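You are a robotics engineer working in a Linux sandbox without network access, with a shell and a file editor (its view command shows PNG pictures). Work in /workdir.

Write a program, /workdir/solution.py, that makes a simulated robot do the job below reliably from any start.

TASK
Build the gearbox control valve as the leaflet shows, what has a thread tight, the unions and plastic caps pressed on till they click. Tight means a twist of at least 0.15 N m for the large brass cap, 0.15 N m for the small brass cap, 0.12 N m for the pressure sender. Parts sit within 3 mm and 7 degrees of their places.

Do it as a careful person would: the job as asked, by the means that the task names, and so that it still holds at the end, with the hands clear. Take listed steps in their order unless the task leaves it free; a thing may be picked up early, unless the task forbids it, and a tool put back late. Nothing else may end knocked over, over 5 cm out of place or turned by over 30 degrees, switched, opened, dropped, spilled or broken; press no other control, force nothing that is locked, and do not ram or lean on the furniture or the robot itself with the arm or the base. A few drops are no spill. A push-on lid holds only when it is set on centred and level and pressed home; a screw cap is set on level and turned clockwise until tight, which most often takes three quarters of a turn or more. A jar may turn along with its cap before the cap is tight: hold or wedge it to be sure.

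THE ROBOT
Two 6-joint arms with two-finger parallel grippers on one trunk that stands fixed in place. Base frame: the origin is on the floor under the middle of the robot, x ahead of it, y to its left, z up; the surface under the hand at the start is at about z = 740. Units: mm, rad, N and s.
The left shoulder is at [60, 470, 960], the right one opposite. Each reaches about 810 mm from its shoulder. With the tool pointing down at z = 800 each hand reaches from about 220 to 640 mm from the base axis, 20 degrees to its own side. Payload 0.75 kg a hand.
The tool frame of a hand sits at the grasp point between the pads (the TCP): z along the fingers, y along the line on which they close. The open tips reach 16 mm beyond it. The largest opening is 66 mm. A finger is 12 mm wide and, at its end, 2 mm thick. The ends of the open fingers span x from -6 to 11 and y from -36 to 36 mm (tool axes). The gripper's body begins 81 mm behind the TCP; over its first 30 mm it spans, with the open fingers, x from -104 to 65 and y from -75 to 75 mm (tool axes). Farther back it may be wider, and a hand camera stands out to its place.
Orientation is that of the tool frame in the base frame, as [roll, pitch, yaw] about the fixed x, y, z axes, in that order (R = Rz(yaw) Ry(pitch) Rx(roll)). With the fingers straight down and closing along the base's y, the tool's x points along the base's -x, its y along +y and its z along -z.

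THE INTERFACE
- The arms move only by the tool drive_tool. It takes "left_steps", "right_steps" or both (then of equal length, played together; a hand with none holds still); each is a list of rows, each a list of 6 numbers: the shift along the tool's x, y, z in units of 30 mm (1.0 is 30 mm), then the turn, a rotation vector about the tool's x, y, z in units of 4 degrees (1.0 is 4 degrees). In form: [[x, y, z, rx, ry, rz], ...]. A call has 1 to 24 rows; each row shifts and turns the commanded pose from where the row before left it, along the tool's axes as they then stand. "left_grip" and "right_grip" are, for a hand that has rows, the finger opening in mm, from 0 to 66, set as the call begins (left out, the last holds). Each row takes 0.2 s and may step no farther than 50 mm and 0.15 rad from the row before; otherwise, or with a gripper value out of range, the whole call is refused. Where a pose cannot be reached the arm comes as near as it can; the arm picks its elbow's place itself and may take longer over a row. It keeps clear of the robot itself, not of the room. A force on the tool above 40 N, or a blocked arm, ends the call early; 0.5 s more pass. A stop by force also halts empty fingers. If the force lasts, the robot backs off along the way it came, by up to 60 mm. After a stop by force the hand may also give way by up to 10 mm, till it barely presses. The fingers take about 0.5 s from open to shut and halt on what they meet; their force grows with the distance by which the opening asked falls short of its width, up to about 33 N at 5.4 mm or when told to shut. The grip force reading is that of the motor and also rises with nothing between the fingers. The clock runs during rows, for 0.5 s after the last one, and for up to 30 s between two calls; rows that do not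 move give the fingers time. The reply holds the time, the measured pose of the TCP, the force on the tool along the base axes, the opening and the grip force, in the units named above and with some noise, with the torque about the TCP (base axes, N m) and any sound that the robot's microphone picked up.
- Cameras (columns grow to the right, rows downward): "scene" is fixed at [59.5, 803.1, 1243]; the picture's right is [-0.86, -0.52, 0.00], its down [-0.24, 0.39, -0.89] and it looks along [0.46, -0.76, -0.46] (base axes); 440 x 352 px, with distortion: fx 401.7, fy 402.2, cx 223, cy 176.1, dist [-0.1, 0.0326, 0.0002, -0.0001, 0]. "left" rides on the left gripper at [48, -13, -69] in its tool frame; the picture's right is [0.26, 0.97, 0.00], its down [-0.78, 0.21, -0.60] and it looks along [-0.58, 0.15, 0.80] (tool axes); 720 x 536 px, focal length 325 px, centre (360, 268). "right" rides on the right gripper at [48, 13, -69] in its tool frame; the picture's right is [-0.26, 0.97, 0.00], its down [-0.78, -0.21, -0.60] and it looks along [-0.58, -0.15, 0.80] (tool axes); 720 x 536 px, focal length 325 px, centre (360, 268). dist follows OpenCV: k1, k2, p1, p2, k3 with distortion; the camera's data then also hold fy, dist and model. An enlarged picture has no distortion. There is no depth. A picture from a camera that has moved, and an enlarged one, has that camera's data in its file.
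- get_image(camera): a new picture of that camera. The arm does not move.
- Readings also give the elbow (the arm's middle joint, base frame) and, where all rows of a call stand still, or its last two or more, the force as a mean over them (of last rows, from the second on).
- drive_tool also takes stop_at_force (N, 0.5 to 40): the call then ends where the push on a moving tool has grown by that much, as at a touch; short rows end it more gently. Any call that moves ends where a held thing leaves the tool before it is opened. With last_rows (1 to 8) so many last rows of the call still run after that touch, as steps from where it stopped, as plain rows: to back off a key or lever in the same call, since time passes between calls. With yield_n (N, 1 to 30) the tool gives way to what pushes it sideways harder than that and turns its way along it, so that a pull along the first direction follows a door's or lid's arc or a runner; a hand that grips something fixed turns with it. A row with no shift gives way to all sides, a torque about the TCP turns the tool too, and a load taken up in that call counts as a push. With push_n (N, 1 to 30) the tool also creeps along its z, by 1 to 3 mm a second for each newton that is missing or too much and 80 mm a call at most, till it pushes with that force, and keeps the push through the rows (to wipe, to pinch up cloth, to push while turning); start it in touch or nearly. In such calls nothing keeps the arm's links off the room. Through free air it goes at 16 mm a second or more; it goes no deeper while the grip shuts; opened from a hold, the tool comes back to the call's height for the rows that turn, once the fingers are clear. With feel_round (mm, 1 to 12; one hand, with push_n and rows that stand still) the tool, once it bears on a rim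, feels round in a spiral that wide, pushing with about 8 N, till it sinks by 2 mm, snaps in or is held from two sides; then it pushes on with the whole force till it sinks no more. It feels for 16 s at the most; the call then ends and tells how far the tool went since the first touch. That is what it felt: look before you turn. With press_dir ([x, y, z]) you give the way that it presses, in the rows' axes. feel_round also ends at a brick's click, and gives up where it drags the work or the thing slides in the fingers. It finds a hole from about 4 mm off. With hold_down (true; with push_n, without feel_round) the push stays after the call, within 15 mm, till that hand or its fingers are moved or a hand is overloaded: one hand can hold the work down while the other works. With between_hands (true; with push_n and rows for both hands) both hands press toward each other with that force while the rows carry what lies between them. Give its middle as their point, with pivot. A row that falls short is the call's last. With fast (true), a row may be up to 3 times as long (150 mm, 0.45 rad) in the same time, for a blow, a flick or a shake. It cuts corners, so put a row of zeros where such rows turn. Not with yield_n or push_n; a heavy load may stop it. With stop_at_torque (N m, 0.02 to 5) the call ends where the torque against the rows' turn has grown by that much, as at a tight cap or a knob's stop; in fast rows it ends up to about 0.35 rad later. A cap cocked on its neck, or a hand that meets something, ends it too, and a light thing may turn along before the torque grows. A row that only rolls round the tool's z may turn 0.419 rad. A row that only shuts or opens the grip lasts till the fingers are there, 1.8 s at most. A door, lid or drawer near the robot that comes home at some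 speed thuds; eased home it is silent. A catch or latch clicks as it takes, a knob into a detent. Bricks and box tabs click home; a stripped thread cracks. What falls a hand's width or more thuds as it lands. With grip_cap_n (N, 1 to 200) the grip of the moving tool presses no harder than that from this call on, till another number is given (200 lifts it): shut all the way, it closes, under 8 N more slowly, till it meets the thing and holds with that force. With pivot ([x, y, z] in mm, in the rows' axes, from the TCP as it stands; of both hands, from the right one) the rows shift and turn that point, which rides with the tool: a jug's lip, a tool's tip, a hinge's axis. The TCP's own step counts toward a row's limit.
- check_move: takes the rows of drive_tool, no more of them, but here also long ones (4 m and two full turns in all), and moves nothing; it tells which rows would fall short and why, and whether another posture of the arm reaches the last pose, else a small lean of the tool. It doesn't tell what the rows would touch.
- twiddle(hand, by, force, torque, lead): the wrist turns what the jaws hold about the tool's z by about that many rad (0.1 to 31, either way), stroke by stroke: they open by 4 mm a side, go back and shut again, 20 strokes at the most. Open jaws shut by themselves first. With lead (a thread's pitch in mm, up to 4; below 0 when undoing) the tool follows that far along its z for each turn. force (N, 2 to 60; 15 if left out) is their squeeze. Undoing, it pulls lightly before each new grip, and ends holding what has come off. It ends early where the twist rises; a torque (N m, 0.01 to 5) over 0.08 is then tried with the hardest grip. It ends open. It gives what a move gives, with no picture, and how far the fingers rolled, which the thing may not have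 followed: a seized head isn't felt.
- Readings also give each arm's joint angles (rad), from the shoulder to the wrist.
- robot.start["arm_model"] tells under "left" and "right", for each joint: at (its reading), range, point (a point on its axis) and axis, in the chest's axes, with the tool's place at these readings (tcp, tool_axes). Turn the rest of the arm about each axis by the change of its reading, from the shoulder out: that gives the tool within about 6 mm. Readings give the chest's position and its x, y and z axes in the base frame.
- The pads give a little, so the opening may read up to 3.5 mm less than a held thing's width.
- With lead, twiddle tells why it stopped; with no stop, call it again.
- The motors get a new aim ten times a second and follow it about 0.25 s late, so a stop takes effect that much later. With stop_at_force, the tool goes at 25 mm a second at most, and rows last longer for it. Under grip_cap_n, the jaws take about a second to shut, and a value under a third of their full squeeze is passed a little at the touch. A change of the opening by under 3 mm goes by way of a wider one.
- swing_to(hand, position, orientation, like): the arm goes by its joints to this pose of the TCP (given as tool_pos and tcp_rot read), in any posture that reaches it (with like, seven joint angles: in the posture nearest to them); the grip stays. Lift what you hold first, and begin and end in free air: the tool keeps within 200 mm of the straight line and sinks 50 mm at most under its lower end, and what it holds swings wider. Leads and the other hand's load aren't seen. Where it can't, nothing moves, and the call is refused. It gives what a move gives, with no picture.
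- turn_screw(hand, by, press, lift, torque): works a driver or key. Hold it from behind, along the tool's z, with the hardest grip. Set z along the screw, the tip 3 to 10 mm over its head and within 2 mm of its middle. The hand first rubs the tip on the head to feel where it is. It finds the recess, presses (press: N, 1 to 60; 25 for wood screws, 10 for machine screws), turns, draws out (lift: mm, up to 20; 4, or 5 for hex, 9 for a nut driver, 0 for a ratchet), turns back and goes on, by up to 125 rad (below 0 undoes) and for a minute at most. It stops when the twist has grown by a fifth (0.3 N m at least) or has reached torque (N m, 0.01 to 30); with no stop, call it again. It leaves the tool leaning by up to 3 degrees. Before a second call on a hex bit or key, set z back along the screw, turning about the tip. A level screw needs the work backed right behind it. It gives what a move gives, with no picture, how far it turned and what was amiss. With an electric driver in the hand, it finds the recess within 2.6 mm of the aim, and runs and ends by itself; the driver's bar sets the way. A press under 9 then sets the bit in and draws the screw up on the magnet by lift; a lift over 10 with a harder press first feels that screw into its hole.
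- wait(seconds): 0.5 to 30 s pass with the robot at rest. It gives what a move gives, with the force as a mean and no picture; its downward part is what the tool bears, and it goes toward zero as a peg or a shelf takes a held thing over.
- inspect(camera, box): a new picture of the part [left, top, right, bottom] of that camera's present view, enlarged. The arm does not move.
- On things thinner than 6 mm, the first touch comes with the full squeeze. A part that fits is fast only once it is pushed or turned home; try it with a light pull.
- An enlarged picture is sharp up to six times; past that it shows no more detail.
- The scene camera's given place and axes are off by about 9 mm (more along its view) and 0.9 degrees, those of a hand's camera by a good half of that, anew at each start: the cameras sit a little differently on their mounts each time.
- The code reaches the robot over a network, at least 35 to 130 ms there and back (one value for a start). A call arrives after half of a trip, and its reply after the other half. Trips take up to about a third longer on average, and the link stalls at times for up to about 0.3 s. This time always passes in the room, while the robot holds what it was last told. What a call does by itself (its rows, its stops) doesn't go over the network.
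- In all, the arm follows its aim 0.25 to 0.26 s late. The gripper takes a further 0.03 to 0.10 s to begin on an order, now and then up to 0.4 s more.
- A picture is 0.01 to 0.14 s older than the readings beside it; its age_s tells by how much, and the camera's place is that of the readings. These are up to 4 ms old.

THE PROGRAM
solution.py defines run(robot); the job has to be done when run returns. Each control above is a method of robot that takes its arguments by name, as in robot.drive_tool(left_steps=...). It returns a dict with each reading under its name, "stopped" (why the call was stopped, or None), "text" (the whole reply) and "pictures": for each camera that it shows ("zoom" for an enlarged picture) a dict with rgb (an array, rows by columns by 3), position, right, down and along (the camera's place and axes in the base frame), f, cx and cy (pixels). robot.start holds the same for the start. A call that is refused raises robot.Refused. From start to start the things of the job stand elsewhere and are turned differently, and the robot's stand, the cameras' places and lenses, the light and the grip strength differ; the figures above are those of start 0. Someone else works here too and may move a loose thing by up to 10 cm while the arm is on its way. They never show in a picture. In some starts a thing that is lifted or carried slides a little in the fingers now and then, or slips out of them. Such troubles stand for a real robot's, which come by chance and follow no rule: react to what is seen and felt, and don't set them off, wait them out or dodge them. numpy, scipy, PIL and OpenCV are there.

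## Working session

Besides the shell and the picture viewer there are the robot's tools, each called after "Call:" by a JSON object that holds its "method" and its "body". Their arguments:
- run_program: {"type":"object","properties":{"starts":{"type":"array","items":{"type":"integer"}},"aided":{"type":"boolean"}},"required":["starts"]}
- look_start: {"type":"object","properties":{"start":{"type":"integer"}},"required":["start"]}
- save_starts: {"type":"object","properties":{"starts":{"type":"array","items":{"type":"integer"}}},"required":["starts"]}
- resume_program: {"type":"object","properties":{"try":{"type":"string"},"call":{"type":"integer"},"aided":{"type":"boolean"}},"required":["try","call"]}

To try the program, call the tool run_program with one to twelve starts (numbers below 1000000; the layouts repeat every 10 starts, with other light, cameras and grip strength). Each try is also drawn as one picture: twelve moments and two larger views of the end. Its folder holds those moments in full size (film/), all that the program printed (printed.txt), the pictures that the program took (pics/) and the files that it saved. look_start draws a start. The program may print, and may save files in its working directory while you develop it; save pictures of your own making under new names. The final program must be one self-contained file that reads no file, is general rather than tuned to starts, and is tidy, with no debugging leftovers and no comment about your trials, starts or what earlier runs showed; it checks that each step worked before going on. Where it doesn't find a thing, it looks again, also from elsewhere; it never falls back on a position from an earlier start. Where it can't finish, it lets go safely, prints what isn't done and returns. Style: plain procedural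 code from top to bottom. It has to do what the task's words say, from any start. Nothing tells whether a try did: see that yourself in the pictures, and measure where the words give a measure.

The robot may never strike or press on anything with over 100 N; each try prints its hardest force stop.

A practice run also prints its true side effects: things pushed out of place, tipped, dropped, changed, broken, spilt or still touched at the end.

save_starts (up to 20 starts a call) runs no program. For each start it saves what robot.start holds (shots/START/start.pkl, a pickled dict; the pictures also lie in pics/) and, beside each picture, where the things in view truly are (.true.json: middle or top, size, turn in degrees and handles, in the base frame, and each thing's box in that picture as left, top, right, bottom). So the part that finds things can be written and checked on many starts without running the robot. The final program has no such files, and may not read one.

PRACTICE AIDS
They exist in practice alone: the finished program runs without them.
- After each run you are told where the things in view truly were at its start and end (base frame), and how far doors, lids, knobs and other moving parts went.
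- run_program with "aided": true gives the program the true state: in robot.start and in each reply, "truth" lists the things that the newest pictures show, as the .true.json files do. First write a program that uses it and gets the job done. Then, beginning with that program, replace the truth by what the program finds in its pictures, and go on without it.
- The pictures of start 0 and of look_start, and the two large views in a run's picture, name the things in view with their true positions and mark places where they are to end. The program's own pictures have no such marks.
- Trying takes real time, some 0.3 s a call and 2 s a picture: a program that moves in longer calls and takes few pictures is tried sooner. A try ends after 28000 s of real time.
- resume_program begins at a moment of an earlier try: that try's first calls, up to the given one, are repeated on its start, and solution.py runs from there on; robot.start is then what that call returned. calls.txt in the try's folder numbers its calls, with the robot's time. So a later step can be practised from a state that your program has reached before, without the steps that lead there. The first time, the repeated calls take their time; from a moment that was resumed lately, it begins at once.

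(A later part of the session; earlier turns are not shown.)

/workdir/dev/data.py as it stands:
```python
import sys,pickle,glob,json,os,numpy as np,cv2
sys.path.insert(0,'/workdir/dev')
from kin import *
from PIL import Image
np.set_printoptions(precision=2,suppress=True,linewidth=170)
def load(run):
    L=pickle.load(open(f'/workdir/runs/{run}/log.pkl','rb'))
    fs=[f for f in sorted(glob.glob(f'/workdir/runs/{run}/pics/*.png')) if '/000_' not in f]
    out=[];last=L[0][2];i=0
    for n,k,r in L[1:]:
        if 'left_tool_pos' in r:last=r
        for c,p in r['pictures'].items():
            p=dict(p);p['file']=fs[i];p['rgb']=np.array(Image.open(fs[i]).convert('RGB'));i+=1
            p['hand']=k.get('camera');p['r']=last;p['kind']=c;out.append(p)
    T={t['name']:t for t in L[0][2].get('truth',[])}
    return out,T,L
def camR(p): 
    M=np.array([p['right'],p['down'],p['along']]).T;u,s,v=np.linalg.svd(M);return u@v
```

```bash
cd /workdir && for r in 4 5; do echo start $r; grep "turn " runs/020_start$r/trace.txt | awk '{for(i=1;i<=NF;i++){if($i=="turn")t=$(i+1); if($i=="Tz")z=$(i+1)}; if(t>=1290) printf "%s:%s ", t, z} END{print ""}'; done; for r in 0 8; do echo start $r; grep "turn " runs/020_start$r/trace.txt | awk '{for(i=1;i<=NF;i++){if($i=="turn")t=$(i+1); if($i=="Tz")z=$(i+1)}; if(t>=1320) printf "%s:%s ", t, z} END{print ""}'; done; grep -h "left plan" runs/020_start[45]/dev.txt | head -1; grep "stroke\|done" runs/020_start4/dev.txt | head -16 | cut -c1-160; cat dev/off.py dev/reach2.py
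```

```text
start 4
1290:0.02 1296:0.05 1302:0.06 1308:0.06 1314:0.04 1320:0.12 1326:0.05 1332:0.04 1338:0.01 1344:0.02 1350:-0.01 1356:0.05 1362:0.07 1368:0.08 1374:0.09 1380:0.07 1386:0.07 1392:0.05 1398:0.04 1404:0.02 1410:-0.03 1416:0.07 1422:0.16 1428:0.2 1434:0.26 1435:0.3 1437:0.31 1438:0.3 1440:0.32 1446:0.06 1452:0.13 1458:0.16 1464:0.19 1470:0.13 1476:0.16 1482:0.21 1483:0.1 1485:0.13 1486:0.15 1488:0.2 1489:0.23 1491:0.2 1492:0.28 1494:0.21 1495:0.29 1497:0.3 1498:0.29 1500:0.25 1506:0.17 1512:0.06 1518:0.08 1524:0.13 1530:0.26 1531:0.2 1533:0.33 1534:0.25 1536:0.28 1537:0.22 1539:0.31 1540:0.29 1542:0.23 1543:0.23 1545:0.19 1546:0.23 1548:0.34 1549:0.31 1551:0.39 1552:0.39 1554:0.33 1555:0.29 1557:0.21 1558:0.21 1560:0.18 1566:0.21 1567:0.09 1569:0.05 1570:0.08 1572:0.09 1573:0.11 1575:0.15 1576:0.11 1578:0.07 1579:0.12 1581:0.11 1582:0.13 1584:0.12 1585:0.17 1587:0.22 1588:0.27 1590:0.28 1591:0.28 1593:0.25 1594:0.24 1596:0.3 1597:0.26 1599:0.32 1600:0.27 1602:0.25 1603:0.28 1605:0.26 1606:0.28 1608:0.31 1609:0.34 1611:0.4 1612:0.45 1614:0.29 1615:0.5 1617:0.35 1618:0.32 1620:0.35 1626:0.21 1627:0.06 1629:0.07 1630:0.04 1632:0.13 1633:0.1 1635:0.15 1636:0.11 1638:0.12 1639:0.12 1641:0.13 1642:0.08 1644:0.15 1645:0.22 1647:0.19 1648:0.27 1650:0.26 1651:0.24 1653:0.26 1654:0.22 1656:0.26 1657:0.32 1659:0.3 1660:0.29 1662:0.27 1663:0.22 1665:0.27 1666:0.29 1668:0.35 1669:0.35 1671:0.39 1672:0.43 1674:0.31 1675:0.29 1677:0.37 1678:0.3 1680:0.26 1686:0.2 1692:0.06 1698:0.1 1704:0.16 1710:0.22 1711:0.27 1713:0.3 1714:0.27 1716:0.17 1717:0.27 1719:0.22 1720:0.26 1722:0.23 1723:0.28 1725:0.34 1726:0.3 1728:0.3 1729:0.38 1731:0.43 1732:0.28 1734:0.25 1735:0.27 1737:0.26 1738:0.21 1740:0.19 1746:0.12 1752:0.04 1758:0.11 1764:0.16 1770:0.23 1771:0.24 1773:0.23 1774:0.19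 1776:0.2 1777:0.23 1779:0.23 1780:0.25 1782:0.25 1783:0.21 1785:0.24 1786:0.22 1788:0.33 1789:0.35 1791:0.39 1792:0.37 1794:0.34 1795:0.53 1797:0.32 1798:0.33 1800:0.32 1806:0.19 1812:0.11 1818:0.04 1824:0.15 1830:0.32 1831:0.24 1833:0.3 1834:0.24 1836:0.29 1837:0.27 1839:0.25 1840:0.22 1842:0.23 1843:0.19 1845:0.22 1846:0.3 1848:0.33 1849:0.35 1851:0.41 1852:0.42 1854:0.32 1855:0.43 1857:0.21 1858:0.22 1860:0.3 1866:0.19 1872:0.08 1878:0.09 1884:0.12 1890:0.22 1891:0.23 1893:0.26 1894:0.24 1896:0.25 1897:0.21 1899:0.23 1900:0.25 1902:0.18 1903:0.25 1905:0.28 1906:0.27 1908:0.31 1909:0.34 1911:0.37 1912:0.4 1914:0.36 1915:0.49 1917:0.34 1918:0.37 1920:0.32 1926:0.2 1932:0.08 1938:0.03 1944:0.17 1950:0.27 1951:0.22 1953:0.26 1954:0.24 1956:0.16 1957:0.25 1959:0.25 1960:0.32 1962:0.25 1963:0.23 1965:0.24 1966:0.23 1968:0.33 1969:0.4 1971:0.4 1972:0.47 1974:0.39 1975:0.48 1977:0.31 1978:0.37 1980:0.37 1986:0.2 1992:0.1 1998:0.05 2004:0.19 2010:0.27 2011:0.26 2013:0.34 2014:0.22 2016:0.24 2017:0.14 2019:0.3 2020:0.23 2022:0.21 2023:0.26 2025:0.2 2026:0.27 2028:0.35 2029:0.32 2031:0.36 2032:0.42 2034:0.26 2035:0.49 2037:0.63 
start 5
1290:0.03 1296:0.07 1302:-0.03 1308:0.01 1314:0.01 1320:0.05 1326:0.06 1332:0.03 1338:0.04 1344:0.04 1350:0.03 1356:0.03 1362:0.0 1368:0.03 1374:0.06 1380:0.02 1386:0.07 1392:0.02 1398:0.0 1404:0.04 1410:-0.03 1416:0.07 1422:0.18 1428:0.2 1434:0.25 1435:0.25 1437:0.16 1438:0.21 1440:0.16 1446:0.25 1447:0.23 1449:0.12 1450:0.22 1452:0.18 1453:0.16 1455:0.12 1456:0.16 1458:0.17 1459:0.19 1461:0.21 1462:0.22 1464:0.16 1465:0.24 1467:0.28 1468:0.27 1470:0.29 1471:0.36 1473:0.27 1474:0.28 1476:0.28 1477:0.27 1479:0.25 1480:0.24 1482:0.23 1483:0.17 1485:0.17 1486:0.08 1488:0.19 1489:0.21 1491:0.21 1492:0.23 1494:0.26 1495:0.31 1497:0.32 1498:0.27 1500:0.26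 1506:0.26 1507:0.26 1509:0.15 1510:0.22 1512:0.14 1513:0.19 1515:0.21 1516:0.09 1518:0.11 1519:0.11 1521:0.05 1522:0.09 1524:0.15 1525:0.13 1527:0.18 1528:0.2 1530:0.26 1531:0.27 1533:0.22 1534:0.23 1536:0.25 1537:0.23 1539:0.18 1540:0.19 1542:0.14 1543:0.13 1545:0.14 1546:0.15 1548:0.2 1549:0.15 1551:0.22 1552:0.28 1554:0.31 1555:0.34 1557:0.37 1558:0.26 1560:0.26 1566:0.25 1567:0.26 1569:0.27 1570:0.2 1572:0.23 1573:0.15 1575:0.16 1576:0.19 1578:0.15 1579:0.11 1581:0.12 1582:0.07 1584:0.09 1585:0.12 1587:0.1 1588:0.17 1590:0.22 1591:0.28 1593:0.25 1594:0.24 1596:0.24 1597:0.24 1599:0.17 1600:0.18 1602:0.2 1603:0.19 1605:0.18 1606:0.24 1608:0.22 1609:0.18 1611:0.25 1612:0.31 1614:0.34 1615:0.35 1617:0.37 1618:0.32 1620:0.35 1626:0.24 1627:0.17 1629:0.17 1630:0.22 1632:0.22 1633:0.11 1635:0.29 1636:0.2 1638:0.0 1639:0.23 1641:0.2 1642:0.24 1644:0.23 1645:0.24 1647:0.23 1648:0.41 1650:0.34 1651:0.3 1653:0.34 1654:0.4 1656:0.3 1657:0.35 1659:0.25 1660:0.33 1662:0.27 1663:0.29 1665:0.28 1666:0.28 1668:0.35 1669:0.32 1671:0.22 1672:0.36 1674:0.39 1675:0.39 1677:0.42 1678:0.34 1680:0.35 1686:0.24 1687:0.17 1689:0.19 1690:0.15 1692:0.16 1693:0.1 1695:0.16 1696:0.15 1698:0.14 1699:0.12 1701:0.07 1702:0.12 1704:0.02 1705:0.15 1707:0.17 1708:0.23 1710:0.22 1711:0.28 1713:0.13 1714:0.21 1716:0.22 1717:0.21 1719:0.18 1720:0.21 1722:0.14 1723:0.15 1725:0.1 1726:0.08 1728:0.09 1729:0.14 1731:0.15 1732:0.19 1734:0.18 1735:0.18 1737:0.28 1738:0.03 1740:0.22 1746:0.26 1747:0.21 1749:0.22 1750:0.19 1752:0.21 1753:0.16 1755:0.14 1756:0.17 1758:0.11 1759:0.16 1761:0.11 1762:0.18 1764:0.18 1765:0.21 1767:0.23 1768:0.24 1770:0.31 1771:0.26 1773:0.29 1774:0.26 1776:0.24 1777:0.26 1779:0.24 1780:0.21 1782:0.23 1783:0.23 1785:0.22 1786:0.2 1788:0.2 1789:0.25 1791:0.27 1792:0.32 1794:0.32 1795:0.32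 1797:0.38 1798:0.24 1800:0.29 1806:0.21 1807:0.2 1809:0.22 1810:0.24 1812:0.2 1813:0.16 1815:0.22 1816:0.17 1818:0.15 1819:0.13 1821:0.05 1822:0.1 1824:0.03 1825:0.12 1827:0.16 1828:0.17 1830:0.24 1831:0.24 1833:0.21 1834:0.25 1836:0.24 1837:0.24 1839:0.19 1840:0.12 1842:0.24 1843:0.23 1845:0.08 1846:0.14 1848:0.24 1849:0.24 1851:0.19 1852:0.29 1854:0.31 1855:0.38 1857:0.36 1858:0.27 1860:0.31 1866:0.37 1867:0.23 1869:0.15 1870:0.36 1872:0.28 1873:0.27 1875:0.28 1876:0.18 1878:0.15 1879:0.17 1881:0.12 1882:0.15 1884:0.17 1885:0.12 1887:0.16 1888:0.23 1890:0.25 1891:0.26 1893:0.34 1894:0.27 1896:0.32 1897:0.37 1899:0.32 1900:0.31 1902:0.24 1903:0.23 1905:0.24 1906:0.29 1908:0.25 1909:0.22 1911:0.3 1912:0.29 1914:0.43 1915:0.4 1917:0.38 1918:0.26 1920:0.32 1926:0.45 1927:0.45 1929:0.41 1930:0.27 1932:0.17 1933:0.1 1935:0.29 1936:0.37 1938:0.23 1939:0.21 1941:0.12 1942:0.26 1944:0.26 1945:0.26 1947:0.26 1948:0.31 1950:0.3 1951:0.33 1953:0.31 1954:0.21 1956:0.28 1957:0.23 1959:0.25 1960:0.22 1962:0.2 1963:0.13 1965:0.14 1966:0.07 1968:0.21 1969:0.24 1971:0.2 1972:0.22 1974:0.25 1975:0.29 1977:0.31 1978:0.3 1980:0.26 1986:0.25 1987:0.08 1989:0.15 1990:0.4 1992:0.2 1993:0.27 1995:0.23 1996:0.23 1998:0.21 1999:0.22 2001:0.16 2002:0.17 2004:0.2 2005:0.2 2007:0.26 2008:0.29 2010:0.3 2011:0.33 2013:0.28 2014:0.24 2016:0.31 2017:0.23 2019:0.21 2020:0.31 2022:0.3 2023:0.27 2025:0.29 2026:0.3 2028:0.3 2029:0.32 2031:0.36 2032:0.3 2034:0.29 2035:0.4 2037:0.36 2038:0.32 2040:0.39 2046:0.22 2047:0.11 2049:0.19 2050:0.14 2052:0.25 2053:0.21 2055:0.22 2056:0.21 2058:0.1 2059:0.14 2061:0.08 2062:0.11 2064:0.16 2065:0.24 2067:0.26 2068:0.27 2070:0.31 2071:0.36 2073:0.36 2074:0.39 2076:0.33 2077:0.33 2079:0.34 2080:0.26 2082:0.3 2083:0.26 2085:0.27 2086:0.21 2088:0.23 2089:0.21 2091:0.19 2092:0.34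 2094:0.36 2095:0.4 2097:0.45 2098:0.32 2100:0.4 2106:0.32 2107:0.13 2109:0.3 2110:0.3 2112:0.32 2113:0.24 2115:0.25 2116:0.2 2118:0.17 2119:0.17 2121:0.13 2122:0.21 2124:0.19 2125:0.24 2127:0.23 2128:0.3 2130:0.31 2131:0.35 2133:0.27 2134:0.3 2136:0.34 2137:0.25 2139:0.29 2140:0.29 2142:0.23 2143:0.24 2145:0.23 2146:0.17 2148:0.22 2149:0.18 2151:0.24 2152:0.29 2154:0.29 2155:0.37 2157:0.38 2158:0.24 2160:0.25 
start 0
1320:0.04 1326:0.07 1332:0.02 1338:0.03 1344:0.04 1350:0.0 1356:0.06 1362:0.03 1368:0.03 1374:0.06 1380:0.06 1386:0.04 1392:0.04 1398:0.06 1404:0.0 1410:0.05 1416:0.02 1422:0.11 1428:0.2 1434:0.27 1435:0.29 1437:0.28 1438:0.32 1440:0.3 1446:0.49 1447:0.69 1449:0.7 1450:0.76 1452:0.72 1453:0.69 1455:0.74 1456:0.73 1458:0.76 1459:0.7 1461:0.68 1462:0.77 1464:0.75 1465:0.77 1467:0.73 1468:0.73 1470:0.79 1471:0.66 1473:0.63 1474:0.2 1476:0.27 1477:0.23 1479:0.24 1480:0.31 1482:0.41 1483:0.38 1485:0.39 1486:0.45 1488:0.36 1489:0.39 1491:0.42 1492:0.44 1494:0.55 1495:0.68 1497:0.58 1498:0.67 1500:1.02 1320:0.03 1326:0.05 1332:0.03 1338:0.03 1344:0.03 1350:-0.01 1356:0.04 1362:0.02 1368:0.05 1374:0.04 1380:0.06 1386:0.04 1392:0.04 1398:0.01 1404:0.04 1410:0.04 1416:0.07 1422:0.14 1428:0.19 1434:0.25 1435:0.28 1437:0.31 1438:0.26 1440:0.29 1446:0.59 1447:0.72 
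start 8
1320:0.1 1326:0.1 1332:0.04 1338:0.09 1344:0.05 1350:0.04 1356:0.05 1362:0.04 1368:0.07 1374:0.06 1380:0.08 1386:0.1 1392:0.1 1398:0.1 1404:0.06 1410:0.03 1416:0.05 1422:0.09 1428:0.18 1434:0.27 1435:0.3 1437:0.33 1438:0.32 1440:0.35 1446:0.69 1447:0.81 1449:0.88 1450:0.9 1452:0.98 1320:0.04 1326:0.05 1332:0.07 1338:0.08 1344:0.03 1350:0.01 1356:0.03 1362:0.07 1368:0.06 1374:0.04 1380:0.05 1386:0.08 1392:0.11 1398:0.09 1404:0.08 1410:0.02 1416:0.1 1422:0.18 1428:0.21 1429:0.27 1431:0.26 1432:0.32 1434:0.3 1435:0.37 1437:0.3 1438:0.35 1440:0.35 1446:0.7 
  left plan 0 34 -82 -40
   stroke 0 793.4 794.0 truth pressure sender c [582.0, 27.0, 811.0] inblock [75.6 22.3] z [793.0, 830.0] yaw -69.0 tilt 0
   stroke 1 792.9 793.7 truth pressure sender c [582.0, 27.0, 811.0] inblock [75.6 22.3] z [793.0, 830.0] yaw -123.0 tilt 0
   stroke 2 791.4 793.5 truth pressure sender c [582.0, 27.0, 811.0] inblock [75.6 22.3] z [792.0, 829.0] yaw 171.0 tilt 0
   stroke 3 792.3 793.2 truth pressure sender c [582.0, 27.0, 811.0] inblock [75.6 22.3] z [792.0, 829.0] yaw 111.0 tilt 0
   stroke 6 791.3 792.5 truth pressure sender c [582.0, 27.0, 810.0] inblock [75.6 22.3] z [791.0, 828.0] yaw -68.0 tilt 0
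   stroke 9 790.8 791.7 truth pressure sender c [582.0, 27.0, 809.0] inblock [75.6 22.3] z [791.0, 828.0] yaw 111.0 tilt 0
   stroke 12 790.3 791.0 truth pressure sender c [582.0, 27.0, 808.0] inblock [75.6 22.3] z [790.0, 827.0] yaw -69.0 tilt 0
   stroke 15 787.4 790.2 truth pressure sender c [581.0, 27.0, 808.0] inblock [75.7 21.3] z [789.0, 826.0] yaw 111.0 tilt 0
   stroke 18 788.6 789.5 truth pressure sender c [581.0, 27.0, 807.0] inblock [75.7 21.3] z [788.0, 825.0] yaw -69.0 tilt 0
   stroke 21 787.9 788.7 truth pressure sender c [581.0, 27.0, 806.0] inblock [75.7 21.3] z [788.0, 825.0] yaw 111.0 tilt 0
   stroke 24 789.8 788.0 truth pressure sender c [581.0, 27.0, 806.0] inblock [75.7 21.3] z [787.0, 824.0] yaw -8.0 tilt 0
   stroke 27 787.2 787.2 truth pressure sender c [582.0, 27.0, 806.0] inblock [75.6 22.3] z [787.0, 824.0] yaw -8.0 tilt 0
   stroke 30 788.6 786.5 truth pressure sender c [582.0, 27.0, 806.0] inblock [75.6 22.3] z [787.0, 824.0] yaw -8.0 tilt 0
  done truth pressure sender c [582.0, 27.0, 806.0] inblock [75.6 22.3] z [787.0, 824.0] yaw -8.0 tilt 0
  done truth strainer c [541.0, 106.0, 769.0] inblock [ -0.3 -24.1] z [755.0, 784.0] yaw -127.0 tilt 0
  done truth inlet union c [540.0, 106.0, 802.0] inblock [ -0.3 -25.1] z [785.0, 819.0] yaw -47.0 tilt 0
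# offline harness: exec the sources
import glob,sys,pickle,numpy as np
from PIL import Image
exec(''.join(open(f).read() for f in sorted(glob.glob('/workdir/src/[1-8]*.py'))))
from data import load
np.set_printoptions(precision=2,suppress=True,linewidth=170)
def view_of(p,mask=True):
    note_readings(p['r']);v=make_view(p['hand'],p)
    if mask:v['hidden']=finger_mask(v)
    return v
def overlay(v,pose,edges,k=2,mask=False,crop=None,gamma=1):
    im=cv2.resize((255*(v['rgb']/255)**gamma).astype('u1'),None,fx=k,fy=k,interpolation=cv2.INTER_CUBIC)
    if mask:
        cs=cv2.findContours(cv2.resize(v['hidden'].astype('u1'),None,fx=k,fy=k),cv2.RETR_LIST,cv2.CHAIN_APPROX_NONE)[0];cv2.drawContours(im,cs,-1,(0,255,255),1)
    px=outline(v,pose,edges)[1]
    for u in px:cv2.circle(im,tuple(((u+.5)*k*16-8).astype(int).tolist()),16,(255,0,255),-1,cv2.LINE_AA,4)
    if crop:
        c=((px.min(0)+px.max(0))/2*k if len(px) else np.array([360,268])*k).astype(int)
        im=cv2.copyMakeBorder(im,crop,crop,crop,crop,cv2.BORDER_CONSTANT)[c[1]+crop//2:c[1]+crop//2+crop,c[0]+crop//2:c[0]+crop//2+crop].copy()
    return im
def grid(ims,cols,f='/workdir/m.png',sc=1):
    ims=list(ims)+[0*ims[0]]*(-len(ims)%cols)
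    im=np.vstack([np.hstack(ims[i:i+cols]) for i in range(0,len(ims),cols)])
    Image.fromarray(cv2.resize(im,None,fx=sc,fy=sc,interpolation=cv2.INTER_AREA)).save(f)
import sys; sys.path.insert(0,'/workdir/dev')
from off import *
import json
for s in range(20):
    T={t['name']:t for t in json.load(open(f'/workdir/shots/{s}/pics/000_scene.true.json'))['things']} if 'things' in json.load(open(f'/workdir/shots/{s}/pics/000_scene.true.json')) else None
    if T is None:
        d=json.load(open(f'/workdir/shots/{s}/pics/000_scene.true.json')); T={t['name']:t for v in d.values() if isinstance(v,list) for t in v}
    b=T['valve block']; FIXTURES['block']=np.r_[b['centre'][:2],796,np.radians(b['yaw'])]
    o=[]
    for port,name,dz,sw in (('large','large brass cap',-8,30),('small','small brass cap',-8,30),('sender','pressure sender',-8,30),('in','inlet union',-10,0),('out','outlet union',-10,0)):
        foot=port_pose(port)[0]+dz*UP; r=[]
        for h in HANDS:
            r.append(next((l for l in range(0,60) if grip_strain(h,name,foot,bearing(h,foot),l,sw)<=0),99))
        o.append('%s %2d/%2d'%(port,*r))
    print(s,b['centre'][:2],b['yaw'],' | '.join(o))
```

```bash
cd /workdir && cp -r src src_old2 && python3 - <<'E'
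import pickle,collections
L=pickle.load(open('runs/020_start4/log.pkl','rb'))
seen=set()
for n,k,r in L:
    key=(n,tuple(sorted(r.keys())))
    if key not in seen:
        seen.add(key); print(key)
print([ (i,r['heard']) for i,(n,k,r) in enumerate(L) if r.get('heard')])
print(L[100][2]['text'])
E
cat runs/020_start4/printed.txt | head -30; tail -3 runs/020_start4/calls.txt
```

```text
('start', ('arm_model', 'chest axes', 'chest position', 'left_elbow', 'left_grasp_force', 'left_joint angles', 'left_tcp_rot', 'left_tool_pos', 'left_width', 'left_wrist_force', 'left_wrist_torque', 'pictures', 'right_elbow', 'right_grasp_force', 'right_joint angles', 'right_tcp_rot', 'right_tool_pos', 'right_width', 'right_wrist_force', 'right_wrist_torque', 'stopped', 'text', 'time', 'truth'))
('drive_tool', ('_arm', 'chest axes', 'chest position', 'left_elbow', 'left_grasp_force', 'left_joint angles', 'left_mean force', 'left_tcp_rot', 'left_tool_pos', 'left_width', 'left_wrist_force', 'left_wrist_torque', 'pictures', "right joints allow a turn about the tool's z of", 'right_elbow', 'right_grasp_force', 'right_joint angles', 'right_mean force', 'right_tcp_rot', 'right_tool_pos', 'right_width', 'right_wrist_force', 'right_wrist_torque', 'stopped', 'text', 'time', 'truth'))
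('get_image', ('_arm', 'pictures', 'stopped', 'taken', 'text', 'truth'))
('drive_tool', ('_arm', 'chest axes', 'chest position', "left joints allow a turn about the tool's z of", 'left_elbow', 'left_grasp_force', 'left_joint angles', 'left_mean force', 'left_tcp_rot', 'left_tool_pos', 'left_width', 'left_wrist_force', 'left_wrist_torque', 'pictures', 'right_elbow', 'right_grasp_force', 'right_joint angles', 'right_mean force', 'right_tcp_rot', 'right_tool_pos', 'right_width', 'right_wrist_force', 'right_wrist_torque', 'stopped', 'text', 'time', 'truth'))
('drive_tool', ('_arm', 'chest axes', 'chest position', "left joints allow a turn about the tool's z of", 'left_elbow', 'left_grasp_force', 'left_joint angles', 'left_tcp_rot', 'left_tool_pos', 'left_width', 'left_wrist_force', 'left_wrist_torque', 'pictures', 'right_elbow', 'right_grasp_force', 'right_joint angles', 'right_tcp_rot', 'right_tool_pos', 'right_width', 'right_wrist_force', 'right_wrist_torque', 'stopped', 'text', 'time', 'truth'))
('drive_tool', ('_arm', 'chest axes', 'chest position', 'left_elbow', 'left_grasp_force', 'left_joint angles', 'left_tcp_rot', 'left_tool_pos', 'left_width', 'left_wrist_force', 'left_wrist_torque', 'pictures', "right joints allow a turn about the tool's z of", 'right_elbow', 'right_grasp_force', 'right_joint angles', 'right_tcp_rot', 'right_tool_pos', 'right_width', 'right_wrist_force', 'right_wrist_torque', 'stopped', 'text', 'time', 'truth'))
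('inspect', ('3.15 times; it has an f, cx and cy of its own', '_arm', 'pictures', 'stopped', 'text', 'truth'))
('drive_tool', ('_arm', 'chest axes', 'chest position', 'heard', "left joints allow a turn about the tool's z of", 'left_elbow', 'left_grasp_force', 'left_joint angles', 'left_tcp_rot', 'left_tool_pos', 'left_width', 'left_wrist_force', 'left_wrist_torque', 'pictures', 'right_elbow', 'right_grasp_force', 'right_joint angles', 'right_tcp_rot', 'right_tool_pos', 'right_width', 'right_wrist_force', 'right_wrist_torque', 'stopped', 'text', 'time', 'truth'))
[(855, 'snap'), (953, 'snap'), (1047, 'snap'), (1061, 'pop'), (1139, 'snap, pop'), (1161, 'snap'), (1163, 'pop'), (1309, 'snap'), (1333, 'pop')]
time: 177.5
left_tool_pos: [580.8, 38.0, 824.8]
left_tcp_rot: [-3.035, 0.536, 3.007]
left_wrist_force: [13.9, -12.3, -1.1]
left_wrist_torque: [0.19, -0.03, 0.05]
left_width: 20.6
left_grasp_force: 21.2
left_joint angles: [0.754, 1.033, 0.0, 0.763, -0.278, 0.859, 0.719]
left_elbow: [271.2, 272.5, 1062.3]
right_tool_pos: [320.8, -304.6, 899.8]
right_tcp_rot: [3.108, -0.033, -2.711]
right_wrist_force: [1.3, 0.6, -0.7]
right_wrist_torque: [-0.01, 0.0, 0.01]
right_width: 31.8
right_grasp_force: 0.0
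right_joint angles: [0.541, 0.005, 0.0, 2.129, 0.042, 1.037, 0.089]
right_elbow: [114.5, -438.4, 1259.6]
left joints allow a turn about the tool's z of: [3.665, -2.269]
chest position: [0.1, -0.1, 959.9]
chest axes: [[1.0, 0.0, -0.0001], [0.0, 1.0, 0.0001], [0.0001, -0.0001, 1.0]]
1339 1443.6 s drive_tool
1340 1443.7 s get_image
1341 1447.7 s drive_tool
```

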